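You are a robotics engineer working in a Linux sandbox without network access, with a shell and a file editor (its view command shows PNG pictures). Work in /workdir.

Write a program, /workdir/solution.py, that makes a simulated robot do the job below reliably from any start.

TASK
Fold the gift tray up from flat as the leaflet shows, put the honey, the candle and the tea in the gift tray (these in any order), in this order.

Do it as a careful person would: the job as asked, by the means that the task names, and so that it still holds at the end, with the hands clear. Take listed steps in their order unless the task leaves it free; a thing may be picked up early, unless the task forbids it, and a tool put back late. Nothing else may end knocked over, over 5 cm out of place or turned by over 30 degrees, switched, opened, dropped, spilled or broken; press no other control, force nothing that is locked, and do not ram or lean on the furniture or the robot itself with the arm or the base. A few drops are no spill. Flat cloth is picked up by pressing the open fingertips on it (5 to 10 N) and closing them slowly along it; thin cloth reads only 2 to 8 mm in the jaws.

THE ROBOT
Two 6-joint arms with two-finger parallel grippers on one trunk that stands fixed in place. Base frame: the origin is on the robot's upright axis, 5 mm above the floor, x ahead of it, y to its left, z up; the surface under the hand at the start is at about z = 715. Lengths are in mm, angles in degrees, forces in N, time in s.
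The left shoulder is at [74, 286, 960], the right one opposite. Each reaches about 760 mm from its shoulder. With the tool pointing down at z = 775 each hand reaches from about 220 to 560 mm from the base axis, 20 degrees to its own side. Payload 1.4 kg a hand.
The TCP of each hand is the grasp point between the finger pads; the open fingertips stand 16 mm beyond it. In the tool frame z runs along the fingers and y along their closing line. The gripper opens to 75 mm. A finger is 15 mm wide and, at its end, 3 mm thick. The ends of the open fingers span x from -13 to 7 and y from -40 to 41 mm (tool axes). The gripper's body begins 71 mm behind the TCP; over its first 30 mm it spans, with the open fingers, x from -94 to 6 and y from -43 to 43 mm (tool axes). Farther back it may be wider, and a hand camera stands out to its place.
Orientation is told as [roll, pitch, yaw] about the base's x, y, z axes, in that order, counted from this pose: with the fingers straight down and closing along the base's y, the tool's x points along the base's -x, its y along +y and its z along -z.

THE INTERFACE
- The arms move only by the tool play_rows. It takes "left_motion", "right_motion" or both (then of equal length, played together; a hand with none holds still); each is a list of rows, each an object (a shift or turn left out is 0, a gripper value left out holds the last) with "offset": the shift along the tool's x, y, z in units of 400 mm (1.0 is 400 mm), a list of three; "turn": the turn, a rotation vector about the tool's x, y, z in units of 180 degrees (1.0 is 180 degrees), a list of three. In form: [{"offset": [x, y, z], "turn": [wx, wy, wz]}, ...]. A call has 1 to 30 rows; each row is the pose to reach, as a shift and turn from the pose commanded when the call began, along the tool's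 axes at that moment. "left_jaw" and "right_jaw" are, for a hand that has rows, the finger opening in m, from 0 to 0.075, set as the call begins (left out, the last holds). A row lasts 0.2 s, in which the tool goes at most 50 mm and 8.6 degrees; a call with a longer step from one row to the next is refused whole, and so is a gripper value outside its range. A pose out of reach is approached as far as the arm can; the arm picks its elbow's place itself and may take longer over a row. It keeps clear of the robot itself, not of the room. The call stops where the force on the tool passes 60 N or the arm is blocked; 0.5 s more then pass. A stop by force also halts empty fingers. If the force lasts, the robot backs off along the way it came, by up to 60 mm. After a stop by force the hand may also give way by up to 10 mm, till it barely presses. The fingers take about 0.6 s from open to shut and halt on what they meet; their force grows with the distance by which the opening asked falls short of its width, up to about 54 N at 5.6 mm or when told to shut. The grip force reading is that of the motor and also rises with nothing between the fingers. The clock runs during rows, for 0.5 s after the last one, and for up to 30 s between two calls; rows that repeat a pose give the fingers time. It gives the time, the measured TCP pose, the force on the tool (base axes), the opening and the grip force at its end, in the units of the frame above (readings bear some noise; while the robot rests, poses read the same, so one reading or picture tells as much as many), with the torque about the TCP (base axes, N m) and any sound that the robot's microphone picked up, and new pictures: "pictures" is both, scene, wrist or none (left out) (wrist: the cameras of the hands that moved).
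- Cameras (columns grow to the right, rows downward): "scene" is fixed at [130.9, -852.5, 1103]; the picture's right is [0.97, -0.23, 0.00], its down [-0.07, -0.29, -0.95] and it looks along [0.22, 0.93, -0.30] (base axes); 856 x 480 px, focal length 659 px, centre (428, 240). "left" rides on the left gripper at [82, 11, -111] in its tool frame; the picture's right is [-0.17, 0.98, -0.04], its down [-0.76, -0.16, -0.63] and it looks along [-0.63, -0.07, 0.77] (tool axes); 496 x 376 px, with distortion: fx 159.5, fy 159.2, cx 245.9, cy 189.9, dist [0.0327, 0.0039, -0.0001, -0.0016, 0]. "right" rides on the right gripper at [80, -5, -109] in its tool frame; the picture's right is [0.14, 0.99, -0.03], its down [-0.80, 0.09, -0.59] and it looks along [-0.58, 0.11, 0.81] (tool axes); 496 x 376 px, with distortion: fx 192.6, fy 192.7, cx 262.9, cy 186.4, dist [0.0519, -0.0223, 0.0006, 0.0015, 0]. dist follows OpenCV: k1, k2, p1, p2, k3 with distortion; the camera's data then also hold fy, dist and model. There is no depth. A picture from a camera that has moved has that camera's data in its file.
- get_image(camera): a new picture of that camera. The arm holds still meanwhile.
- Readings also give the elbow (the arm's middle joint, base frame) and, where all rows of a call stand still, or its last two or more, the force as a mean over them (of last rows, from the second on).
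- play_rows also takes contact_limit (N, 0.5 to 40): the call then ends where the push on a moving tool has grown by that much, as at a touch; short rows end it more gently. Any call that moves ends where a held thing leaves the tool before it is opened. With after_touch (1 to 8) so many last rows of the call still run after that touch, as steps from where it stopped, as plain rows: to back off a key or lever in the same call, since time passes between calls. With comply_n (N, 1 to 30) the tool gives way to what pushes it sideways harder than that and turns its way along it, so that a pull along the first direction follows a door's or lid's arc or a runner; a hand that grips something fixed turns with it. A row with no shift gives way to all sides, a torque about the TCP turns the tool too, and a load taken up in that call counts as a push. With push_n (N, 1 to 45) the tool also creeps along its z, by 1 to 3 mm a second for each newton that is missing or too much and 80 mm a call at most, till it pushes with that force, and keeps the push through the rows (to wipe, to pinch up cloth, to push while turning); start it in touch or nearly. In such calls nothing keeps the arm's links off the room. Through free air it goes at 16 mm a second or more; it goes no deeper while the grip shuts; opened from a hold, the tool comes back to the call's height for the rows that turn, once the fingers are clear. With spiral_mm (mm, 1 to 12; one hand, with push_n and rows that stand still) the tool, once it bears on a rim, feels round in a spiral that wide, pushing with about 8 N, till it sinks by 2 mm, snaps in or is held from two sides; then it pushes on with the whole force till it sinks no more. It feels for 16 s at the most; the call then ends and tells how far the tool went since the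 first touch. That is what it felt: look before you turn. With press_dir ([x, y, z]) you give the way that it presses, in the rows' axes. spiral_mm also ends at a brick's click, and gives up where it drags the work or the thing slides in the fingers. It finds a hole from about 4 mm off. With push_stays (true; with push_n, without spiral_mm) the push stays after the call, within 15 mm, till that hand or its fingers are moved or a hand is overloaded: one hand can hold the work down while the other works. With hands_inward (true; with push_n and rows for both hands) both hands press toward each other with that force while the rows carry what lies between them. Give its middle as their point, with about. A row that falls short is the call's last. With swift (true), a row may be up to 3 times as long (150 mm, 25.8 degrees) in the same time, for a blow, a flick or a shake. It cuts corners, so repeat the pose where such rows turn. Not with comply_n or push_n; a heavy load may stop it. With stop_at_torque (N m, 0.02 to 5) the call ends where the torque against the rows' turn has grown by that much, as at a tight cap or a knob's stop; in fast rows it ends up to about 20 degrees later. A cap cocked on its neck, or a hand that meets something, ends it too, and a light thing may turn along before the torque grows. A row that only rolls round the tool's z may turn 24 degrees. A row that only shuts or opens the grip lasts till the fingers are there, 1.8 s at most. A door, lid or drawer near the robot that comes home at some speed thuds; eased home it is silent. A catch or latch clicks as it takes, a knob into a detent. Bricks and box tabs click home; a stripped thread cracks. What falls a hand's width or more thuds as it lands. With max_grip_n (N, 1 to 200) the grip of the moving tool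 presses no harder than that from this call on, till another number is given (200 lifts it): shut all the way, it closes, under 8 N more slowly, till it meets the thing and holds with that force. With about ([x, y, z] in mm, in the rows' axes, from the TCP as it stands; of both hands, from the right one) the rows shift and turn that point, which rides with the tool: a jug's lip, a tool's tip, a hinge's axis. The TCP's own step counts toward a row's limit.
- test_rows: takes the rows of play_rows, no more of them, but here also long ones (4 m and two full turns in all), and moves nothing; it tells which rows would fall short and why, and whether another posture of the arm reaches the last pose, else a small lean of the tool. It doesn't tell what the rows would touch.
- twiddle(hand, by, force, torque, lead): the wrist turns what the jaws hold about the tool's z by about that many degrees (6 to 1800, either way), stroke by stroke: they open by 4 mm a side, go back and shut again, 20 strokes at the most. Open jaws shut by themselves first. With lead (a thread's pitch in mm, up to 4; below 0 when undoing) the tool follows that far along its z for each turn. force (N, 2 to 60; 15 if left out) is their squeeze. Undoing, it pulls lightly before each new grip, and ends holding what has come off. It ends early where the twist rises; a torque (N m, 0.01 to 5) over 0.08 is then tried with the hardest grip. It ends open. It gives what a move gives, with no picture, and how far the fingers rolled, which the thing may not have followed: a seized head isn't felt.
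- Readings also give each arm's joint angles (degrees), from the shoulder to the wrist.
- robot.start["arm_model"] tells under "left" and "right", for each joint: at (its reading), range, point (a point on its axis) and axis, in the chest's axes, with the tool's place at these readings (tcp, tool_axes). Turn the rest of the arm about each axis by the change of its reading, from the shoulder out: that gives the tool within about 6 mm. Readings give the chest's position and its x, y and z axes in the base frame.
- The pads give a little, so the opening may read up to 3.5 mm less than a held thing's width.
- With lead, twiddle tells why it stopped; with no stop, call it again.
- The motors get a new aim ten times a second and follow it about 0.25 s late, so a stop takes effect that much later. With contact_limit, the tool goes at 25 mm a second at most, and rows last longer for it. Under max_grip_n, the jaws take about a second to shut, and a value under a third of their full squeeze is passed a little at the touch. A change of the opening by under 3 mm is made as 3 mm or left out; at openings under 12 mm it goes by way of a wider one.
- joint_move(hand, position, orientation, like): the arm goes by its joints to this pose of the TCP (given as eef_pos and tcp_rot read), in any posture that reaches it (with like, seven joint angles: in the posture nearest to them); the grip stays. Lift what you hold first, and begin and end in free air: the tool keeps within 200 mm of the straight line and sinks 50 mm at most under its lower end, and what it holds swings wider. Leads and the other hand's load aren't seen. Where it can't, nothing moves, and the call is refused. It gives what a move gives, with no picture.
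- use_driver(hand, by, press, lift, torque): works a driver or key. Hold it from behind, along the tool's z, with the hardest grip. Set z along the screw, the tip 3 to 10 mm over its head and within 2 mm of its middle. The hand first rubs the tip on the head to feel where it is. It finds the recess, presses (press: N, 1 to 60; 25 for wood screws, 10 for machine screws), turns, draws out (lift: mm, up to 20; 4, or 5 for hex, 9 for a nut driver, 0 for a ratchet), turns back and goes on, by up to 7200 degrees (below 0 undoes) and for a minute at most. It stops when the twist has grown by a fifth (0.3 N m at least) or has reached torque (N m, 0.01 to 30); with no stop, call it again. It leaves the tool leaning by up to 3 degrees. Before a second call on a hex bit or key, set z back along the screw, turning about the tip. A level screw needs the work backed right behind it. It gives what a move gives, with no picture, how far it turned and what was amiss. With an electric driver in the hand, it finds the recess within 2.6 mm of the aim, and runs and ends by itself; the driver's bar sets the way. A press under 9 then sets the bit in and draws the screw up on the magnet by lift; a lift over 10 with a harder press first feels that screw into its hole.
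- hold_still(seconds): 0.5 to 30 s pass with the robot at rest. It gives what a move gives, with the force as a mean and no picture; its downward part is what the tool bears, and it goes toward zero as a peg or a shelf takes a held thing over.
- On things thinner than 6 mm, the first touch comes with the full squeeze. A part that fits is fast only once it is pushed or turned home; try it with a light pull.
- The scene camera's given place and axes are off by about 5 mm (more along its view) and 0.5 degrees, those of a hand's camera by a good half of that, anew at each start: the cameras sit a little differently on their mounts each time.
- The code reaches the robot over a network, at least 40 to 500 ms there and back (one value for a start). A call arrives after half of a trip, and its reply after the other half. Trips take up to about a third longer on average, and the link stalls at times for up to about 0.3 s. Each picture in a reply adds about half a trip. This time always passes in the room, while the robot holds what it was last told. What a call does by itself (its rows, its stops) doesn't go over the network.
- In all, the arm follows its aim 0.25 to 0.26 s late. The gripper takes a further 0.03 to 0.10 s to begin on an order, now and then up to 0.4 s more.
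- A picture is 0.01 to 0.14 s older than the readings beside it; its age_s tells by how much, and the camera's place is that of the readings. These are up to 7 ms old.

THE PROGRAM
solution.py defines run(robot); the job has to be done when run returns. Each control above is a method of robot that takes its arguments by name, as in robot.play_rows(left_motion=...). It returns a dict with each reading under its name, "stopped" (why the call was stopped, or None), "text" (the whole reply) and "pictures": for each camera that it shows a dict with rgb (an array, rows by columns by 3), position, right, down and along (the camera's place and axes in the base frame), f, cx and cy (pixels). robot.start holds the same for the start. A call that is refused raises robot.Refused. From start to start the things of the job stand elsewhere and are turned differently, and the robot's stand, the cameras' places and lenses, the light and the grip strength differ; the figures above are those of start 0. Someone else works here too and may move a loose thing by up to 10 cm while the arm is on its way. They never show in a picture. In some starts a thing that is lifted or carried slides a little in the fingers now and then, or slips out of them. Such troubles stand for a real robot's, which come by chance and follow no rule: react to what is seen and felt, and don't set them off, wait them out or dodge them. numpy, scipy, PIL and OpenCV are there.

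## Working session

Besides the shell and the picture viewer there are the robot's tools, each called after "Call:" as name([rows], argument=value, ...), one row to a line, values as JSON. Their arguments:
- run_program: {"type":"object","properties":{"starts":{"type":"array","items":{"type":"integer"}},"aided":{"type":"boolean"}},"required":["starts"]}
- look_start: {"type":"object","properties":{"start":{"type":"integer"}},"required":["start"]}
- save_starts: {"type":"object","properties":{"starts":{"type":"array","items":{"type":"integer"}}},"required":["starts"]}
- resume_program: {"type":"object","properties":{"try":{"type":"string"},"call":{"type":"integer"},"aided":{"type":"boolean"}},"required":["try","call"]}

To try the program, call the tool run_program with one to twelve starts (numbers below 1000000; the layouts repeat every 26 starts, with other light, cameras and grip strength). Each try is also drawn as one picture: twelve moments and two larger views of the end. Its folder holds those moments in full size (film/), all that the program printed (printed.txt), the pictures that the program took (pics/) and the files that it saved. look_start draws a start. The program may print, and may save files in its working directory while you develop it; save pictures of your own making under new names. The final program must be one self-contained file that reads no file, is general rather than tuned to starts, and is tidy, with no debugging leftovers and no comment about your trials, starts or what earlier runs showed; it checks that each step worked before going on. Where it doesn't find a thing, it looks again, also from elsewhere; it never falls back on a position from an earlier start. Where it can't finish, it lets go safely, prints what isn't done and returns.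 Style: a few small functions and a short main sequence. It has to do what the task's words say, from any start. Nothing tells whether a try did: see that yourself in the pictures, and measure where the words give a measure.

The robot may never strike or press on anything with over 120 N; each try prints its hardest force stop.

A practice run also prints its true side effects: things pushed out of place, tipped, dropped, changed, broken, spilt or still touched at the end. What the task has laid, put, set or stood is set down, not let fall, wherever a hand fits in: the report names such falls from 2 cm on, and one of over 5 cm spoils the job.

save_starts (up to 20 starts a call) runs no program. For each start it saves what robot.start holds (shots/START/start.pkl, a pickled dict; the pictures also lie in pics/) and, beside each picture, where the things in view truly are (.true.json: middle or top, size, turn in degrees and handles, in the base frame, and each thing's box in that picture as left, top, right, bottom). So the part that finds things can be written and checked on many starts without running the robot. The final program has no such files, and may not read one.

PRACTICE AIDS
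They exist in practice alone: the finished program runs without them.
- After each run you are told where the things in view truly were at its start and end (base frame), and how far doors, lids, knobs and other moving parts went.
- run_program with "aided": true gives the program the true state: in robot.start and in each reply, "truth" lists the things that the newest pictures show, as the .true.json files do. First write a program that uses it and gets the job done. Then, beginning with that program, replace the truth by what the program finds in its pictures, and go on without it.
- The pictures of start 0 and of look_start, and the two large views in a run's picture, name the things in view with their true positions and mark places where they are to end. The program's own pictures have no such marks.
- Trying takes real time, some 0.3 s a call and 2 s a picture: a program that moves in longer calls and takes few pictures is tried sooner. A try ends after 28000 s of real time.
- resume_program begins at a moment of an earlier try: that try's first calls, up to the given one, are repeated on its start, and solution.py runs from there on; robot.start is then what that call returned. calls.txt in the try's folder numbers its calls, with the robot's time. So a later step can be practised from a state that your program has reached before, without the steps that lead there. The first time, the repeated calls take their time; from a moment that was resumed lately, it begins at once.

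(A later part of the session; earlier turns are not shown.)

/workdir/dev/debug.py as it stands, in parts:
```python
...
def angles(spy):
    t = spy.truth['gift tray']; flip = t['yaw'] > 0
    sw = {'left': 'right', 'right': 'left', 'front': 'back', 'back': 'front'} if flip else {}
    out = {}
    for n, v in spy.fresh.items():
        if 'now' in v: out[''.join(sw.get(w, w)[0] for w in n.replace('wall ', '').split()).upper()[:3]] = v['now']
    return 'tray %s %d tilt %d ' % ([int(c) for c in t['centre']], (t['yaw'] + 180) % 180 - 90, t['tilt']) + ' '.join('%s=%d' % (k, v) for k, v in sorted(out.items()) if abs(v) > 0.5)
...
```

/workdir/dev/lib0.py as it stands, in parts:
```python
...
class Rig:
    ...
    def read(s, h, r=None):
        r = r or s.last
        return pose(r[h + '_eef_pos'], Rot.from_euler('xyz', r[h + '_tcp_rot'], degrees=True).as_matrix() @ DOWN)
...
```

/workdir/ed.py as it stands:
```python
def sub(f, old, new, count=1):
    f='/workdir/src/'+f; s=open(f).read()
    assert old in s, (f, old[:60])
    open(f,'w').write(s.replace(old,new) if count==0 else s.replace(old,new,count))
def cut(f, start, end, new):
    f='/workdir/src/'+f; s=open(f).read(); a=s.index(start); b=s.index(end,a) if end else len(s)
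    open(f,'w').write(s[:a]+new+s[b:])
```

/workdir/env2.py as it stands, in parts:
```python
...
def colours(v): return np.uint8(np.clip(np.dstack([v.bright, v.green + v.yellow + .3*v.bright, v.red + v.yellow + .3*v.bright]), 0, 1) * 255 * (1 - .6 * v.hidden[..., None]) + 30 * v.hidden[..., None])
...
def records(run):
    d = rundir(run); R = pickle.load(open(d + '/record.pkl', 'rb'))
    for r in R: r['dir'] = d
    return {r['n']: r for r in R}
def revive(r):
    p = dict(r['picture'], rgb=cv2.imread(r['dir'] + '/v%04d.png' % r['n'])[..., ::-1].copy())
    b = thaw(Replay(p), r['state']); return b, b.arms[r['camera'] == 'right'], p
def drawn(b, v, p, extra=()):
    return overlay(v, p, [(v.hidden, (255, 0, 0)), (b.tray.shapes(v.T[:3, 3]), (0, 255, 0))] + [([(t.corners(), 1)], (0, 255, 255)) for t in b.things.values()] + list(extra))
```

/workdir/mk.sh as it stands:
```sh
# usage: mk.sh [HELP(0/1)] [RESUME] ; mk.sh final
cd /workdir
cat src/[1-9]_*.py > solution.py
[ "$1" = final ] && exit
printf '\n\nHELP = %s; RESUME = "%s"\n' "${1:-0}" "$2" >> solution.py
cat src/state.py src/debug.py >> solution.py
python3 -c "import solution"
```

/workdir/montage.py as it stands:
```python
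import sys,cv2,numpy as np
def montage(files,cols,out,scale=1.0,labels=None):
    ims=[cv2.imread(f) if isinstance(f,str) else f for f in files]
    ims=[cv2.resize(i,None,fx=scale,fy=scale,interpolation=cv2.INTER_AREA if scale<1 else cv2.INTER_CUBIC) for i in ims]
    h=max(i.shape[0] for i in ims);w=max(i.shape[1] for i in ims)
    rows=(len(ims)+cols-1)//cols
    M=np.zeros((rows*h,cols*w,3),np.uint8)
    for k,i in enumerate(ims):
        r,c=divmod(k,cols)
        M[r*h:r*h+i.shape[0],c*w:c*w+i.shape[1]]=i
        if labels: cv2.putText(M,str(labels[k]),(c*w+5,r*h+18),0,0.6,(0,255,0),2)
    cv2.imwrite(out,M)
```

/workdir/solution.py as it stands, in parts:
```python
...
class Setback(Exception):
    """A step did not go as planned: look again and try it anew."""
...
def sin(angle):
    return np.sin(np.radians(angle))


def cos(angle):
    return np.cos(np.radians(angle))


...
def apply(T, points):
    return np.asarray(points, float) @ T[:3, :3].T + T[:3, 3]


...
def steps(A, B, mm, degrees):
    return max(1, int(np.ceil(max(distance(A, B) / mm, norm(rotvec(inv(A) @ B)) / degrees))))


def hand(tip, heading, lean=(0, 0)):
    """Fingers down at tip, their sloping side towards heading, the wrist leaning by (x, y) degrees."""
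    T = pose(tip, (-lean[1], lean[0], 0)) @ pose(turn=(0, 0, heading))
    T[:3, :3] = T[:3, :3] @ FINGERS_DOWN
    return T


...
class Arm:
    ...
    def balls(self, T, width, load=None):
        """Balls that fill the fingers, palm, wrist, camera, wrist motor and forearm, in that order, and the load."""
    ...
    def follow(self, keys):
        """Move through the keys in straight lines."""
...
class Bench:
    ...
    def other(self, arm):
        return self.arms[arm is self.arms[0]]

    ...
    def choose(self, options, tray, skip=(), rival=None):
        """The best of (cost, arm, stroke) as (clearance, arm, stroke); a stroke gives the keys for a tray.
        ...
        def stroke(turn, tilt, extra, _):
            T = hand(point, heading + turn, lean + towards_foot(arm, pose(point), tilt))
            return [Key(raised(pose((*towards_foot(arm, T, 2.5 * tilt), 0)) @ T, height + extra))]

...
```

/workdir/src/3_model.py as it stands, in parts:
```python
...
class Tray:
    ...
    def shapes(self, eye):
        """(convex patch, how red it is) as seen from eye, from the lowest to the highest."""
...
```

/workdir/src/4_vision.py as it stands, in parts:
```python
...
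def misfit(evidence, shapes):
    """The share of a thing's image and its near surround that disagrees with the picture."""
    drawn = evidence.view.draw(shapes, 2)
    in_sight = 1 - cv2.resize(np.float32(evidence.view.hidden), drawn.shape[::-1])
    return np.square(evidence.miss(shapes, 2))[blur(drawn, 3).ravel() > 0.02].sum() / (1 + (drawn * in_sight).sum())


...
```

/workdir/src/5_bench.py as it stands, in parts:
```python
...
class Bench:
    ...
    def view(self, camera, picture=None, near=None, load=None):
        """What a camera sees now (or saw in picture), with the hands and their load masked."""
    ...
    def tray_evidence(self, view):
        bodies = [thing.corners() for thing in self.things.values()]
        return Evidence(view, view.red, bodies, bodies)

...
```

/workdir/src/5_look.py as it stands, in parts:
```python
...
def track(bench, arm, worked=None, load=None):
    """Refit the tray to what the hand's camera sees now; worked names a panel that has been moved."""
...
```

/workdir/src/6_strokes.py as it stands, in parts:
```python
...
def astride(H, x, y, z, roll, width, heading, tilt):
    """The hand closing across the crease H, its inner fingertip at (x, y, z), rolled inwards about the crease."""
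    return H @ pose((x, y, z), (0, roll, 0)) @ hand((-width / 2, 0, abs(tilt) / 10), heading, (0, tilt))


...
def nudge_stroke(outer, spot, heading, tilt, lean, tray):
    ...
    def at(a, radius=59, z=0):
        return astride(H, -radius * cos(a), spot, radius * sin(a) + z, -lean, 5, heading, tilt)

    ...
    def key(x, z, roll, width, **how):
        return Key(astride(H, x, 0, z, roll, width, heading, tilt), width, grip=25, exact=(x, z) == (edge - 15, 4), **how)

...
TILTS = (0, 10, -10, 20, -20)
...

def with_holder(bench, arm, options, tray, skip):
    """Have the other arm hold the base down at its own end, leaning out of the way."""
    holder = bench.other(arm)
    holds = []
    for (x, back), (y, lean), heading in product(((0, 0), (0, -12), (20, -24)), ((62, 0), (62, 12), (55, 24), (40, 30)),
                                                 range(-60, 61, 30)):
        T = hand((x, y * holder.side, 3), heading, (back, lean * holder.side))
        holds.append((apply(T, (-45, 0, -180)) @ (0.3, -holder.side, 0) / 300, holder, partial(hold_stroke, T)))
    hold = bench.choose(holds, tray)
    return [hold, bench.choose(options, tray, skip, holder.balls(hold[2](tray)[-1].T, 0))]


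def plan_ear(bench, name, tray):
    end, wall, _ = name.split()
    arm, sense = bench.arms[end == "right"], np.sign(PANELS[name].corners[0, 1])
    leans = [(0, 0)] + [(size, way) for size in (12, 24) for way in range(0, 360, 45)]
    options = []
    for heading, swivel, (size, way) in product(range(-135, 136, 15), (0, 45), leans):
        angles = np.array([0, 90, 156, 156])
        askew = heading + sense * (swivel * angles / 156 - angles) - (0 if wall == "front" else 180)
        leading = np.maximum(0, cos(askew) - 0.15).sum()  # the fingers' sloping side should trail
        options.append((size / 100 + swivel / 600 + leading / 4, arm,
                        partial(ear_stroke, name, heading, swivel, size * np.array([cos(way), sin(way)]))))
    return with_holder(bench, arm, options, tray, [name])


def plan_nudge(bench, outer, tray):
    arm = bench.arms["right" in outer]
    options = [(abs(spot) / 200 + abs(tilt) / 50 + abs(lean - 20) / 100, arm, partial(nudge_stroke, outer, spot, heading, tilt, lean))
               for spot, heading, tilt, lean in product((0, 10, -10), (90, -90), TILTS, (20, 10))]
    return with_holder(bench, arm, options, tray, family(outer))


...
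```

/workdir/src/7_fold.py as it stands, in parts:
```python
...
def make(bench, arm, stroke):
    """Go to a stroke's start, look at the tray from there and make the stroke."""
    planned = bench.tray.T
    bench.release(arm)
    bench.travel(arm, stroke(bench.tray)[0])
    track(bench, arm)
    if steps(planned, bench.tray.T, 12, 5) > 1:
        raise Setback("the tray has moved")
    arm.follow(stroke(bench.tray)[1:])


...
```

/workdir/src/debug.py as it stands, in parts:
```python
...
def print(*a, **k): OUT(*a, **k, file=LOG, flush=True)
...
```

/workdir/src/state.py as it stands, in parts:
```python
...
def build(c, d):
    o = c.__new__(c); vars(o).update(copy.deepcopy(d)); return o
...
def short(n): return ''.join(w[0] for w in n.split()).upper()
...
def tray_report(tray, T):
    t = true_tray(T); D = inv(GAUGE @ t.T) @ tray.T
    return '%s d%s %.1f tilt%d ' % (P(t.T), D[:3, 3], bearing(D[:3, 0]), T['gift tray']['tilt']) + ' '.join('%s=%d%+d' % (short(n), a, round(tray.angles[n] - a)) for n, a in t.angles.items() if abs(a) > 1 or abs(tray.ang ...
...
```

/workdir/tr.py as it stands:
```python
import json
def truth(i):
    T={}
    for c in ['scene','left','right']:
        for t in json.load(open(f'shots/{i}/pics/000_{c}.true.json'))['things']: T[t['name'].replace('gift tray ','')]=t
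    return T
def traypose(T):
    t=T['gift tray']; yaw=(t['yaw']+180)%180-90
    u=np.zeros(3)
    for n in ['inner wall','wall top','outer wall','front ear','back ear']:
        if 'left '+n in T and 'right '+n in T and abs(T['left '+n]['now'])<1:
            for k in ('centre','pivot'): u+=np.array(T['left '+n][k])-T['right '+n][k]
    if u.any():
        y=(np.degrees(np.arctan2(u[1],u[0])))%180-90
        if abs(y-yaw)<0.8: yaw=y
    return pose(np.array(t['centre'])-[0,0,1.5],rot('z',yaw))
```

```bash
cd /workdir && cat > lg.sh <<'E'
# usage: lg.sh run from to  (prints log lines between call numbers, dropping unchanged angles)
python3 - "$@" <<'P'
import sys,glob,re
f=glob.glob('/workdir/runs/%s*/log.txt'%sys.argv[1])[0]; a,b=int(sys.argv[2]),int(sys.argv[3]); last={}; n=0
for l in open(f):
    l=l.rstrip(); m=re.match(r'\s*[.#](\d+)',l)
    if m: n=int(m.group(1))
    if l.startswith('   .'):
        def r(m):
            k,v=m.groups(); same=last.get(k)==v; last[k]=v; return '' if same else m.group(0)
        l=re.sub(r' ([A-Z]+)=(-?\d+)',r,l)
    elif ' track ' in l: l=re.sub(r' [A-Z]+=-?\d+[+-][0-3]\b','',l)
    if a<=n<=b: print(re.sub(r' +',' ',l).replace('[ ','[')[:190])
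P
E
sh lg.sh 035 274 345
```

```text
#274 track (402,53,3) d[-1.9 0.8 -0.4] -0.2 tilt0
 .275 r [17 -40 8] err [-3 0 -2] F [1 0 1] w 0.0 g 34.3 (402,53,3)
 .276 r [20 -41 9] err [0 -1 -1] F [1 1 2] w 0.0 g 33.9 (402,53,3)
 .277 r [20 -38 10] err [1 2 0] F [-3 -2 1] w 0.0 g 34.1 (402,53,3)
 .278 r [21 -39 11] err [1 1 1] F [1 -1 -1] w 0.0 g 34.2 (402,53,3)
 .279 r [25 -36 7] err [5 4 6] F [-2 -3 4] w 0.0 g 33.6 (406,56,3)
 .280 r [29 -30 8] err [9 10 7] F [-5 -4 29] w 0.0 g 34.1 (411,60,4)
 .281 l [0 225 90] err [1 0 0] F [-3 0 1] w 0.0 g 34.6 (413,62,4)
#282 track (413,62,4) d[2.8 -1.7 -1. ] -0.1 tilt0 BW=90+4
Trying again to close the left end: the tray has moved
#282 t612 STEP left outer
#282 t612 PLAN 1.0 r hold_stroke [] + 1.0 l nudge_stroke ['left outer', 0, 90, 0, 20]
 .283 l [-105 298 210] err [-3 1 -1] F [3 0 1] w 0.0 g 34.8 (413,62,4)
 .284 r [15 -38 10] err [12 8 8] F [0 -1 -2] w 0.0 g 33.8 (412,61,4)
 .285 r [5 -45 93] err [2 1 2] F [0 0 -1] w 0.0 g 33.8 (412,61,4)
 .286 r [19 -57 90] err [-1 -2 -3] F [-4 -2 0] w 0.0 g 33.9 (412,61,4)
#287 track (412,61,4) d[-0.6 -2.8 -1.5] -1.2 tilt0
 .288 r [18 -56 8] err [-2 -1 -2] F [0 -1 2] w 0.0 g 33.8 (413,62,4)
 .289 r [21 -57 9] err [1 -2 -1] F [-2 -2 2] w 0.0 g 34.3 (413,62,4)
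 .290 r [19 -54 10] err [0 1 0] F [0 0 -2] w 0.0 g 33.7 (413,62,4)
 .291 r [24 -50 8] err [4 5 7] F [-2 -3 4] w 0.0 g 33.7 (417,66,4)
 .292 r [26 -45 8] err [6 10 7] F [-6 -5 36] w 0.0 g 34.0 (420,69,4)
 .293 l [0 226 90] err [0 1 -1] F [-3 0 0] w 0.0 g 34.8 (421,69,4)
#294 track (421,69,4) d[3. -1.1 -1.2] 0.2 tilt0
Trying again to close the left end: the tray has moved
#294 t633 STEP left outer
#294 t633 PLAN 1.0 r hold_stroke [] + 1.0 l nudge_stroke ['left outer', 0, 90, 0, 20]
 .295 l [-112 292 210] err [-2 2 -1] F [3 0 0] w 0.0 g 34.6 (421,69,4)
 .296 r [13 -57 9] err [8 8 9] F [0 -1 -2] w 0.0 g 34.0 (421,69,4)
 .297 r [7 -62 92] err [2 3 2] F [0 0 -2] w 0.0 g 34.1 (421,69,4)
 .298 r [19 -56 91] err [-1 -1 -2] F [-4 -1 0] w 0.0 g 33.9 (421,69,4)
#299 track (421,69,4) d[0.4 -1.6 -1. ] -0.6 tilt0
 .300 r [18 -56 8] err [-2 -1 -2] F [0 -1 2] w 0.0 g 33.9 (421,70,4)
 .301 r [20 -57 8] err [0 -2 -2] F [-2 -1 1] w 0.0 g 34.1 (421,70,4)
 .302 r [20 -55 10] err [0 0 0] F [-1 0 -1] w 0.0 g 34.2 (421,70,4)
 .303 r [23 -52 7] err [3 3 6] F [-3 -2 4] w 0.0 g 33.8 (423,71,4)
 .304 r [27 -47 8] err [7 8 7] F [-6 -4 34] w 0.0 g 33.5 (427,75,4)
 .305 l [0 225 90] err [1 0 -1] F [-3 1 0] w 0.0 g 34.6 (429,75,4)
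#306 track (429,75,4) d[2.3 -0.9 -1.2] 0.4 tilt0
 .307 l [-3 225 5] err [-3 1 -2] F [0 -1 1] w 0.0 g 34.7 (429,76,4)
 .308 l [-2 223 6] err [-2 -1 -1] F [-3 -1 1] w 0.0 g 35.0 (429,76,4)
 .309 l [0 225 6] err [0 0 0] F [0 0 -1] w 0.0 g 34.6 (429,76,4)
 .310 l [-1 225 0] err [-1 0 1] F [-1 0 7] w 0.0 g 35.0 (429,76,4)
 .311 l [-1 217 0] err [-1 -1 2] F [4 15 4] w 0.0 g 34.5 (430,75,5)
 .312 l [-2 215 10] err [-2 -1 -3] F [0 8 -2] w 0.0 g 34.8 (430,75,5) LO=1 LT=3 LI=3
 .313 l [-7 177 29] err [-7 -36 4] F [0 1 -1] w 0.0 g 34.1 (430,75,5)
 .314 l [-7 174 36] err [-7 -32 1] F [2 2 -2] w 0.0 g 35.4 (430,75,5)
 .315 l [-8 171 42] err [-8 -27 -2] F [0 0 -2] w 0.0 g 34.7 (430,75,5)
 .316 l [-11 170 43] err [-11 -18 -9] F [2 1 -1] w 0.0 g 34.3 (430,75,5)
 .317 l [0 195 62] err [0 0 -1] F [0 -1 -2] w 0.0 g 35.1 (430,75,5)
 .318 l [-1 196 92] err [-1 1 -1] F [0 -1 -3] w 0.0 g 34.6 (430,75,5)
 .319 l [-2 84 129] err [-2 1 -1] F [-3 3 0] w 0.0 g 34.7 (430,75,5)
#320 track (430,75,5) d[1. -0. -0.3] -0.8 tilt0
#320 t674 STEP left outer
#320 t674 PLAN 1.0 r hold_stroke [] + 1.0 l nudge_stroke ['left outer', 0, 90, 0, 10]
 .321 l [-119 285 209] err [-2 1 -1] F [4 -1 0] w 0.0 g 34.9 (431,75,5)
 .322 r [18 -56 8] err [9 6 8] F [0 -1 -1] w 0.0 g 33.9 (429,74,5)
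 .323 r [11 -61 92] err [2 1 2] F [1 0 -2] w 0.0 g 33.9 (428,74,4)
 .324 r [19 -40 90] err [-1 0 -3] F [-4 -2 0] w 0.0 g 34.4 (428,74,4)
#325 track (428,74,4) d[1.4 -2.1 -1. ] -0.2 tilt0
 .326 r [18 -41 8] err [-2 -1 -2] F [0 1 2] w 0.0 g 33.9 (429,74,5)
 .327 r [18 -42 8] err [-2 -2 -2] F [-3 -2 1] w 0.0 g 34.0 (429,74,5)
 .328 r [21 -40 10] err [1 0 0] F [-3 -1 1] w 0.0 g 33.5 (429,74,5)
 .329 r [26 -37 7] err [6 3 6] F [-3 -2 3] w 0.0 g 34.2 (434,78,5)
 .330 r [32 -29 9] err [12 11 8] F [-6 -4 32] w 0.0 g 34.0 (441,83,5)
 .331 l [0 225 90] err [0 0 -1] F [-3 0 1] w 0.0 g 34.9 (442,84,5)
#332 track (442,84,5) d[3.6 -1.9 -0.5] 0.3 tilt0
Trying again to close the left end: the tray has moved
#332 t697 STEP left outer
#332 t697 PLAN 1.0 r hold_stroke [] + 1.0 l nudge_stroke ['left outer', 0, 90, 0, 10]
 .333 l [-129 281 210] err [-2 1 -1] F [3 1 1] w 0.0 g 35.0 (442,84,5)
 .334 r [14 -43 9] err [12 7 9] F [0 0 -2] w 0.0 g 33.8 (439,82,5)
 .335 r [5 -48 94] err [3 1 3] F [0 0 -2] w 0.0 g 33.6 (439,82,5)
 .336 r [21 -58 90] err [1 -3 -2] F [-4 -2 1] w 0.0 g 33.5 (439,82,5)
#337 track (439,82,5) d[0.3 -1.3 -1.1] -0.7 tilt0
 .338 r [17 -57 7] err [-3 -1 -3] F [1 -1 1] w 0.0 g 34.3 (440,82,5)
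 .339 r [19 -55 8] err [-1 0 -2] F [-2 -2 2] w 0.0 g 33.9 (440,82,5)
 .340 r [20 -57 9] err [0 -2 -1] F [-1 0 -2] w 0.0 g 34.1 (440,82,5)
 .341 r [20 -54 10] err [0 1 0] F [0 -1 -2] w 0.0 g 34.0 (440,82,5)
 .342 r [23 -52 7] err [3 3 6] F [-3 -2 4] w 0.0 g 34.1 (442,84,5)
 .343 r [27 -47 8] err [7 8 7] F [-6 -4 33] w 0.0 g 33.5 (446,87,5)
 .344 l [0 225 90] err [0 1 -1] F [-3 0 1] w 0.0 g 34.8 (447,88,5)
#345 track (447,89,5) d[3.9 -2.4 -0.6] 0.1 tilt0
Trying again to close the left end: the tray has moved
#345 t719 STEP left outer
#345 t719 PLAN 1.0 r hold_stroke [] + 1.0 l nudge_stroke ['left outer', 0, 90, 0, 10]
```

```bash
cd /workdir && sh lg.sh 035 350 366; python3 - <<'E'
from ed import *
cut('6_strokes.py','def with_holder','def plan_ear','''def with_holder(bench, arm, options, tray, skip):
    """Have the other arm hold the base down at its own end, as upright as the working arm lets it."""
    def swept(choice):
        return np.vstack([choice[1].balls(key.T, key.width) for key in choice[2](tray)])

    holder = bench.other(arm)
    holds = [hand((x, y * holder.side, 3 + np.hypot(back, lean) / 7), heading, (back, lean * holder.side))
             for (x, back), (y, lean), heading in product(((0, 0), (0, -12), (20, -24)), ((62, 0), (62, 12), (55, 24)), range(-60, 61, 30))]
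    upright = [(norm(T[:2, 2]) * 2, holder, partial(hold_stroke, T)) for T in holds]
    remote = [(apply(T, (-45, 0, -180)) @ (0.3, -holder.side, 0) / 300, holder, partial(hold_stroke, T)) for T in holds]
    job = bench.choose(options, tray, skip, swept(bench.choose(remote, tray))[-51:])
    return [bench.choose(upright, tray, (), swept(job)), job]


''')
sub('7_fold.py','''    if steps(planned, bench.tray.T, 12, 5) > 1:
        raise Setback("the tray has moved")
    arm.follow(stroke(bench.tray)[1:])''','''    if steps(planned, bench.tray.T, 22, 7) > 1:
        raise Setback("the tray has moved")
    arm.follow(stroke(bench.tray))''')
sub('6_strokes.py','''        return astride(H, -radius * cos(a), spot, radius * sin(a) + z, -lean, 5, heading, tilt)''','''        return astride(H, -radius * cos(a), spot, radius * sin(a) + z, -lean - a / 4, 5, heading, tilt)''')
sub('6_strokes.py','''abs(lean - 20) / 100, arm, partial(nudge_stroke, outer, spot, heading, tilt, lean))
               for spot, heading, tilt, lean in product((0, 10, -10), (90, -90), TILTS, (20, 10))]''','''lean / 50, arm, partial(nudge_stroke, outer, spot, heading, tilt, lean))
               for spot, heading, tilt, lean in product((0, 10, -10), (90, -90), TILTS, (5, 15))]''')
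E
sh mk.sh 1 035_start4/$(ls runs/035_start4 | grep '^s2[67]' | tail -1 | sed 's/.pkl//'); ls runs/035_start4 | grep '^s'; tail -3 solution.py | head -0; grep RESUME solution.py | head -1
```

```text
 .350 l [1 226 8] err [1 1 1] F [0 -1 -1] w 0.0 g 34.7 (448,89,5)
 .351 l [1 224 7] err [1 -1 0] F [3 0 -1] w 0.0 g 34.4 (448,89,5)
 .352 l [-2 225 -1] err [-2 0 -1] F [-1 1 8] w 0.0 g 34.7 (448,89,5)
 .353 l [-2 215 -1] err [-2 -3 0] F [1 12 3] w 0.0 g 34.4 (450,88,6) FW=85
 .354 l [-3 213 14] err [-3 -4 1] F [0 8 -1] w 0.0 g 34.5 (450,88,6) LO=2 LT=5 LI=5
 .355 l [-3 209 24] err [-3 -3 -1] F [-1 7 0] w 0.0 g 34.5 (450,88,6) LT=10 LI=10
 .356 l [-2 204 34] err [-2 -2 -2] F [0 8 1] w 0.0 g 34.7 (450,88,6) LO=3 LT=15 LI=14
 .357 l [-2 197 41] err [-2 -1 -4] F [2 6 0] w 0.0 g 34.9 (450,88,6) LT=29 LI=16
 .358 l [-2 187 48] err [-2 -1 -4] F [1 5 2] w 0.0 g 34.9 (450,88,6) LT=41 LI=17
 .359 l [1 196 64] err [1 1 1] F [1 0 -2] w 0.0 g 35.0 (450,88,6) LT=16 LI=3
 .360 l [0 196 94] err [0 1 1] F [1 0 -1] w 0.0 g 34.7 (450,88,6)
 .361 l [-2 84 129] err [-2 1 -1] F [-4 2 -1] w 0.0 g 34.7 (450,88,6)
#362 track (450,88,6) d[0.5 0.1 0.2] -0.9 tilt0 LT=16-16 LI=3+24
#362 t743 STEP left outer
#362 t743 PLAN 1.0 r hold_stroke [] + 1.0 l end_stroke ['left outer', 90, -10, 28]
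 .363 l [-136 277 209] err [-3 2 0] F [2 -1 0] w 0.0 g 34.7 (451,88,6)
 .364 r [16 -57 7] err [9 5 8] F [-2 -1 0] w 0.0 g 33.7 (448,87,5)
 .365 r [9 -62 91] err [2 0 2] F [0 0 -2] w 0.0 g 33.8 (448,86,5)
 .366 r [18 -41 91] err [-2 -1 -2] F [-3 -2 1] w 0.0 g 33.8 (448,86,5)
s246.pkl
s260.pkl
s271.pkl
s282.pkl
s294.pkl
s320.pkl
s332.pkl
s345.pkl
s362.pkl
solution.py
HELP = 1; RESUME = "035_start4/s271"
```

```bash
cd /workdir && head -2 runs/035_start4/calls.txt | cut -c1-150; tail -1 runs/035_start4/calls.txt | cut -c1-150
```

```text
1 1.0 s play_rows
2 2.1 s play_rows
377 777.8 s play_rows
```

Call:
resume_program(try="035_start4", call=271, aided=true)

```text
start 4: the program ran to its end; ended at 973 s after 231 calls; force stops 0; side effects: none; picture: runs/036_start4/film.png
truly, at the start (base frame, mm): gift tray middle [386.0, 106.0, 720.0], turned -104.0 degrees; honey middle [508.0, 396.0, 747.0], turned -128.0 degrees; gift tray inside top [390.0, 105.0, 721.0], turned -104.0 degrees; candle middle [419.0, -276.0, 755.0], turned 114.0 degrees; tea middle [304.0, -288.0, 757.0], turned -163.0 degrees; gift tray right inner wall middle [342.0, -78.0, 720.0], turned to 0.0 degrees (shut 90.0, open 0.0); gift tray left front ear middle [327.0, 253.0, 720.0], turned to 0.0 degrees (shut 90.0, open 0.0); gift tray right wall top middle [348.0, -50.0, 720.0], turned to 0.0 degrees (shut 90.0, open 0.0); gift tray right outer wall middle [355.0, -21.0, 720.0], turned to 0.0 degrees (shut 90.0, open 0.0); gift tray left outer wall middle [416.0, 232.0, 720.0], turned to 0.0 degrees (shut 90.0, open 0.0); gift tray front wall middle [295.0, 127.0, 720.0], turned to 0.0 degrees (shut 90.0, open 0.0); gift tray left wall top middle [423.0, 261.0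, 720.0], turned to 0.0 degrees (shut 90.0, open 0.0); gift tray right front ear middle [266.0, 1.0, 720.0], turned to 0.0 degrees (shut 90.0, open 0.0); gift tray left inner wall middle [430.0, 290.0, 720.0], turned to 0.0 degrees (shut 90.0, open 0.0); gift tray right back ear middle [445.0, -42.0, 720.0], turned to 0.0 degrees (shut 90.0, open 0.0); gift tray left back ear middle [505.0, 210.0, 720.0], turned to 0.0 degrees (shut 90.0, open 0.0)
truly, at the end (base frame, mm): gift tray middle [417.0, 5.0, 720.0], turned -85.0 degrees; honey middle [508.0, 396.0, 747.0], turned -128.0 degrees; gift tray inside top [421.0, 6.0, 721.0], turned -85.0 degrees; candle middle [419.0, -276.0, 755.0], turned 114.0 degrees; tea middle [304.0, -288.0, 757.0], turned -163.0 degrees; gift tray left inner wall middle [401.0, 194.0, 720.0], turned to -0.3 degrees (shut 90.0, open 0.0); gift tray right inner wall middle [434.0, -183.0, 720.0], turned to -0.0 degrees (shut 90.0, open 0.0); gift tray left wall top middle [404.0, 165.0, 720.0], turned to -0.3 degrees (shut 90.0, open 0.0); gift tray right wall top middle [431.0, -154.0, 720.0], turned to -0.0 degrees (shut 90.0, open 0.0); gift tray right front ear middle [388.0, -100.0, 747.0], turned to 85.7 degrees (shut 90.0, open 0.0); gift tray left front ear middle [370.0, 103.0, 747.0], turned to 87.3 degrees (shut 90.0, open 0.0); gift tray left outer wall middle [406.0, 135.0, 720.0], turned to 0.6 degrees (shut 90.0, open 0.0); gift tray right outer wall middle [429.0, -124.0, 720.0], turned to 0.1 degrees (shut 90.0, open 0.0); gift tray left back ear middle [446.0, 112.0, 745.0], turned to 82.3 degrees (shut 90.0, open 0.0); gift tray right back ear middle [464.0, -96.0, 745.0], turned to 79.8 degrees (shut 90.0, open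 0.0); gift tray front wall middle [349.0, -1.0, 747.0], turned to 85.9 degrees (shut 90.0, open 0.0)
truly, parts that move: gift tray right inner wall turns from 90 (shut) to 0 (open) degrees: 0 at the start, 0 to 0 on the way, -0 at the end; gift tray left front ear turns from 90 (shut) to 0 (open) degrees: 0 at the start, 0 to 90.6 on the way, 87.3 at the end; gift tray right wall top turns from 90 (shut) to 0 (open) degrees: 0 at the start, 0 to 0 on the way, -0 at the end; gift tray right outer wall turns from 90 (shut) to 0 (open) degrees: 0 at the start, 0 to 0.1 on the way, 0.1 at the end; gift tray left outer wall turns from 90 (shut) to 0 (open) degrees: 0 at the start, 0 to 11.6 on the way, 0.6 at the end; gift tray front wall turns from 90 (shut) to 0 (open) degrees: 0 at the start, 0 to 92 on the way, 85.9 at the end; gift tray left wall top turns from 90 (shut) to 0 (open) degrees: 0 at the start, -0.4 to 12.2 on the way, -0.3 at the end; gift tray right front ear turns from 90 (shut) to 0 (open) degrees: 0 at the start, 0 to 86.4 on the way, 85.7 at the end
Not done: could not close the left end; the steps after it are left undone.
END calls 502 time 973.2 cpu 29
```

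```bash
cd /workdir && sh lg.sh 036 271 300; grep PLAN runs/036_start4/log.txt;  sh lg.sh 036 300 502 | grep -B2 -A1 'LT=' | grep ' l ' | head -40
```

```text
#271 t588 STEP front wall
#271 t588 PLAN 1.0 l grip_stroke ['front wall', 96, [], 0, -90, 0]
 .272 l [-75 1 99] err [-1 1 -2] F [3 -3 0] w 45.4 g 0.1 (402,53,3) FW=86 BW=90 LFE=87 LBE=82 RFE=86 RBE=80
#273 track (402,53,3) d[0.5 -1.7 1.4] -0.7 tilt0
 .274 l [-73 1 101] err [-1 1 0] F [-3 3 0] w 45.4 g 0.0 (402,53,3)
 .275 l [-71 2 36] err [-2 2 -2] F [-1 -1 1] w 45.4 g 0.0 (402,53,3)
 .276 l [-70 2 36] err [-2 2 -2] F [-2 3 0] w 45.4 g 0.1 (402,53,3)
 .277 l [-70 0 37] err [-2 0 -1] F [0 0 -2] w 45.4 g 0.1 (402,53,3)
 .278 l [-67 -1 37] err [1 -1 -1] F [0 -2 -2] w 45.4 g 0.1 (402,53,3)
 .279 l [-66 0 37] err [2 0 -1] F [0 -1 0] w 2.2 g 26.5 (403,53,3)
 .280 l [-55 -1 38] err [8 -1 -1] F [-2 2 4] w 2.5 g 27.3 (413,52,3) FW=92
 .281 l [-64 3 33] err [-1 3 -5] F [0 -1 -2] w 40.3 g 0.1 (413,52,3) FW=86
 .282 l [-61 0 99] err [2 0 1] F [-1 0 -1] w 40.3 g 0.0 (413,52,3)
 .283 l [-34 2 129] err [0 2 -1] F [0 0 -1] w 0.0 g 35.2 (413,52,3)
#284 track (413,52,3) d[1.3 2. 1.7] -0.1 tilt0
#284 t614 STEP left outer
#284 t614 PLAN 1.0 r hold_stroke [] + 1.0 l nudge_stroke ['left outer', 0, 90, 0, 5]
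 .285 l [-108 304 208] err [-2 2 0] F [3 0 1] w 0.0 g 35.3 (413,52,3)
 .286 r [-1 -61 91] err [-1 1 -2] F [-5 -4 0] w 0.0 g 33.9 (413,52,3)
#287 track (413,52,3) d[-1.4 1.8 0. ] -0.0 tilt0
 .288 r [-1 -62 90] err [-1 0 -3] F [4 3 -1] w 0.0 g 34.1 (413,52,3)
 .289 r [-4 -62 6] err [-4 0 -4] F [0 0 1] w 0.0 g 33.6 (413,52,3)
 .290 r [-2 -65 7] err [-2 -3 -3] F [-4 -2 0] w 0.0 g 34.5 (413,52,3)
 .291 r [-1 -64 6] err [-1 -2 -4] F [2 2 -2] w 0.0 g 34.2 (413,52,3)
 .292 r [-3 -62 8] err [-3 0 -2] F [1 0 -1] w 0.0 g 33.5 (413,52,3)
 .293 r [-2 -61 2] err [-2 1 1] F [0 0 2] w 0.0 g 33.7 (413,52,3)
 .294 r [-2 -60 3] err [-1 2 2] F [2 1 28] w 0.0 g 34.0 (413,52,3)
 .295 l [0 223 91] err [0 -1 -1] F [-4 0 2] w 0.0 g 36.2 (413,52,3)
#296 track (413,52,3) d[0.6 -0.8 0.5] 0.1 tilt0
 .297 l [-2 224 91] err [-2 -1 -1] F [-4 1 1] w 0.0 g 35.3 (413,52,3)
 .298 l [-3 224 6] err [-3 0 -1] F [-1 1 2] w 0.0 g 36.2 (413,52,3)
 .299 l [2 224 7] err [2 -1 0] F [-3 1 0] w 0.0 g 35.1 (413,52,3)
 .300 l [-1 225 7] err [-1 0 0] F [1 0 1] w 0.0 g 35.8 (413,52,3)
#271 t588 PLAN 1.0 l grip_stroke ['front wall', 96, [], 0, -90, 0]
#284 t614 PLAN 1.0 r hold_stroke [] + 1.0 l nudge_stroke ['left outer', 0, 90, 0, 5]
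#312 t659 PLAN 0.7 r hold_stroke [] + 1.0 l end_stroke ['left outer', 90, 0, 42]
#353 t727 PLAN 1.0 r hold_stroke [] + 1.0 l nudge_stroke ['left outer', 0, 90, 0, 5]
#383 t773 PLAN 1.0 r hold_stroke [] + 1.0 l end_stroke ['left outer', 90, 0, 42]
#424 t842 PLAN 1.0 r hold_stroke [] + 1.0 l nudge_stroke ['left outer', 0, 90, 0, 5]
#452 t888 PLAN 1.0 r hold_stroke [] + 1.0 l nudge_stroke ['left outer', 0, 90, 0, 5]
#470 t915 PLAN 1.0 r hold_stroke [] + 1.0 l nudge_stroke ['left outer', 0, 90, 0, 5]
 .302 l [-5 226 -2] err [-5 1 -1] F [1 1 9] w 0.0 g 35.4 (413,52,3)
 .303 l [-5 210 -2] err [-4 -7 -1] F [-3 10 2] w 0.0 g 34.9 (413,44,4)
 .304 l [-5 206 14] err [-5 -11 1] F [0 6 -2] w 0.0 g 35.8 (413,41,4) LO=4 LT=4 LI=4
 .305 l [-5 203 23] err [-5 -10 -2] F [1 6 -1] w 0.0 g 35.3 (413,41,4) LO=6 LT=7 LI=6
 .306 l [-5 200 31] err [-5 -6 -5] F [1 4 0] w 0.0 g 35.2 (413,41,4) LO=8 LT=9 LI=8
 .307 l [-6 197 37] err [-6 -1 -8] F [1 4 -1] w 0.0 g 35.3 (413,41,4) LO=10 LT=11 LI=10
 .308 l [-5 195 39] err [-5 7 -12] F [1 4 0] w 0.0 g 35.2 (413,41,4) LT=12 LI=11
 .309 l [0 199 62] err [0 4 -1] F [0 0 -2] w 0.0 g 35.7 (413,41,4)
 .373 l [-3 225 -2] err [-3 0 -1] F [2 0 8] w 0.0 g 39.0 (414,43,4)
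 .374 l [-4 211 -1] err [-4 -7 0] F [-2 10 2] w 0.0 g 38.8 (414,35,4)
 .375 l [-5 203 15] err [-5 -13 2] F [1 4 -2] w 0.0 g 39.1 (414,29,4) LO=5 LT=4 LI=3 RFE=85
 .376 l [-5 201 25] err [-5 -12 0] F [2 4 0] w 0.0 g 39.3 (414,29,4) LO=7 LT=7 LI=6
 .377 l [-5 198 32] err [-5 -8 -4] F [2 5 -1] w 0.0 g 39.3 (414,29,4) LO=9 LT=8 LI=8
 .378 l [-5 195 39] err [-5 -3 -6] F [0 3 0] w 0.0 g 40.1 (414,29,4) LO=11 LT=10 LI=9
 .379 l [-5 194 40] err [-5 5 -12] F [1 5 0] w 0.0 g 39.2 (414,29,4) LI=10
 .442 l [0 226 -2] err [0 1 -1] F [0 0 10] w 0.0 g 39.8 (417,32,3)
 .443 l [-3 207 -1] err [-3 -11 0] F [-1 9 1] w 0.0 g 39.3 (417,21,4) RBE=79
 .444 l [-4 203 15] err [-4 -14 1] F [3 5 -1] w 0.0 g 39.3 (417,18,4) LO=4 LT=3 LI=3
 .445 l [-4 200 24] err [-4 -12 -1] F [2 5 0] w 0.0 g 39.2 (417,18,4) LO=7 LT=6 LI=5
 .446 l [-4 198 31] err [-4 -9 -5] F [2 4 -1] w 0.0 g 39.5 (417,18,4) LO=8 LT=7 LI=7
 .447 l [-3 196 36] err [-3 -3 -9] F [1 3 -1] w 0.0 g 39.2 (417,18,4) LO=10 LT=9 LI=8
 .448 l [-3 193 40] err [-3 5 -12] F [3 4 0] w 0.0 g 39.2 (417,18,4) LO=11 LT=10 LI=9
 .449 l [1 196 62] err [1 1 -1] F [1 -1 -2] w 0.0 g 39.7 (417,18,4)
 .460 l [-3 226 -2] err [-3 1 -2] F [1 0 6] w 0.0 g 39.1 (417,18,4)
 .461 l [-4 212 -1] err [-4 -6 0] F [-1 10 1] w 0.0 g 39.5 (417,13,4)
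 .462 l [-6 207 16] err [-6 -10 3] F [3 5 -1] w 0.0 g 38.9 (417,10,4) LO=5 LT=4 LI=4
 .463 l [-6 205 24] err [-6 -8 -1] F [4 5 0] w 0.0 g 39.2 (417,10,4) LO=6 LT=7 LI=6
 .464 l [-6 202 32] err [-5 -5 -4] F [5 5 -1] w 0.0 g 39.3 (417,10,4) LO=8 LT=9 LI=8
 .465 l [-5 200 36] err [-5 1 -8] F [3 4 -2] w 0.0 g 39.8 (417,10,4) LO=9 LT=10 LI=10
 .466 l [-5 197 39] err [-5 9 -13] F [4 5 0] w 0.0 g 39.0 (417,10,4) LO=10 LT=11 LI=11
 .467 l [2 196 65] err [2 1 2] F [0 -1 -2] w 0.0 g 39.0 (417,10,4)
 .488 l [-2 225 -2] err [-2 0 -1] F [2 1 6] w 0.0 g 39.2 (419,17,4)
 .489 l [-7 209 -1] err [-7 -9 0] F [-2 9 1] w 0.0 g 39.2 (418,7,5) FW=85
 .490 l [-8 204 15] err [-8 -12 1] F [4 4 -1] w 0.0 g 39.2 (418,4,5) LO=5 LT=4 LI=3
 .491 l [-8 202 23] err [-8 -11 -2] F [4 5 -2] w 0.0 g 38.5 (418,4,5) LO=7 LT=6 LI=5
 .492 l [-8 199 32] err [-8 -7 -4] F [3 4 0] w 0.0 g 39.1 (418,4,5) LO=9 LT=8 LI=8
 .493 l [-8 197 35] err [-8 -1 -9] F [3 3 -1] w 0.0 g 39.6 (418,4,5) LO=10 LT=9
 .494 l [-8 195 38] err [-8 7 -13] F [2 5 -1] w 0.0 g 39.7 (417,4,5) LO=11 LT=10 LI=9
 .495 l [0 196 63] err [0 2 0] F [-1 0 -1] w 0.0 g 39.2 (417,4,5)
```

```bash
cd /workdir && sh lg.sh 036 300 502 | grep -E 'track|BAD' ; cat d1.py
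```

```text
#312 track (413,41,4) d[-0.4 0. 0.4] -0.6 tilt0 LI=0+45 RO=0-8
#317 track (413,42,4) d[0.7 -1.8 0.6] -1.2 tilt0 LI=0+24 RO=0-4
#325 track (413,42,4) d[1.6 8.8 0.7] -0.4 tilt0 BW=90+4 LI=0+13 RO=0-4
#353 track (414,42,3) d[-0.3 -0.5 1.4] -0.1 tilt0
#358 track (414,43,4) d[-0.3 -2.5 -0.2] -1.3 tilt0
#367 track (414,43,4) d[0.4 -2.1 0.2] -1.1 tilt0
#383 track (414,29,4) d[-1.5 -0.1 0.3] -0.6 tilt0 LI=0+44 RO=0-6
#388 track (414,30,4) d[-2.4 -1. 0.4] -0.6 tilt0 LI=0+23
#396 track (415,31,4) d[1.8 6.8 0.1] 0.2 tilt0 BW=90+4 LI=0+10
#424 track (418,33,3) d[1.1 -1.1 0.5] 0.1 tilt0
#429 track (417,32,3) d[-0.4 -1. -0.1] -0.6 tilt0
#437 track (417,32,3) d[1.1 -1.2 -0.2] -0.4 tilt0
#452 track (417,18,4) d[-0.8 -0.5 0.2] -1.0 tilt0 RO=0-6
#454 track (417,18,4) d[1.9 0.3 1.1] -0.5 tilt0 RO=0-6
#470 track (417,10,4) d[-1.9 0.7 1.3] -0.8 tilt0 RO=0-6
#475 track (419,17,4) d[-0.2 -1.6 1.3] -0.6 tilt0
#484 track (419,17,4) d[0.2 -1.5 0.2] -0.5 tilt0
#498 track (417,4,5) d[-1.1 -0. 0.6] -0.9 tilt0 RO=0-5
exec(open('env2.py').read())
R=records('033'); ims=[]
for n in (19,21,36,42,54,66):
    b,a,p=revive(R[n]); v=b.view(a.name)
    if n>40: track(b,a,R[n]['worked'])
    t=sight_blank(b,v,30,0) if n<60 else None
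    print(n,v.shows(b.tray.rim()).mean(), t and ((inv(b.tray.T)@t.T)[:3,3],rotvec(inv(b.tray.T)@t.T)), a.q)
    ims.append(drawn(b,v,p))
montage(ims,3,'m1.png',1.2)
```

```bash
cd /workdir && cat > d1.py <<'E'
exec(open('env2.py').read())
ims=[]
for arg in sys.argv[1:]:
    run,ns=arg.split(':'); R=records(run)
    for n in eval(ns+','):
        b,a,p=revive(R[n]); L=R[n]['load'] and build(Solid,R[n]['load']); v=b.view(R[n]['camera'],load=L)
        try:
            if 'worked' in R[n]: track(b,a,R[n]['worked'],L)
        except Setback as e: print(e)
        print(n,tray_report(b.tray,R[n]['truth']) if R[n]['truth'] else {short(k):round(x) for k,x in b.tray.angles.items()},'%.3f'%misfit(b.tray_evidence(v),b.tray.shapes(v.T[:3,3])))
        ims.append(drawn(b,v,p))
        if os.environ.get('C'): ims.append(colours(v))
montage(ims,min(3,len(ims)) if len(ims)!=4 else 2,'m1.png',1.2 if len(ims)>4 else 1.5)
E
python3 d1.py 036:312,317,325,452
```

```text
312 (413,41,4) d[-0.4  0.   0.4] -0.6 tilt0 FW=86+1 BW=90+3 LFE=87+0 LBE=82+1 LI=0+45 RFE=86+1 RBE=80+0 RO=0-8 0.011
317 (413,42,4) d[ 0.7 -1.8  0.6] -1.2 tilt0 FW=86-1 BW=90+1 LFE=87-2 LBE=82-3 LI=0+24 RFE=86-1 RBE=80+0 RO=0-4 0.038
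325 (413,42,4) d[1.6 8.8 0.7] -0.4 tilt0 FW=86+1 BW=90+4 LFE=87-3 LBE=82-3 LI=0+13 RFE=86+0 RBE=80+0 RO=0-4 0.019
452 (417,18,4) d[-0.8 -0.5  0.2] -1.0 tilt0 FW=86+1 BW=89+3 LFE=87+0 LBE=82+0 RFE=85+0 RBE=79+0 RO=0-6 0.004
```

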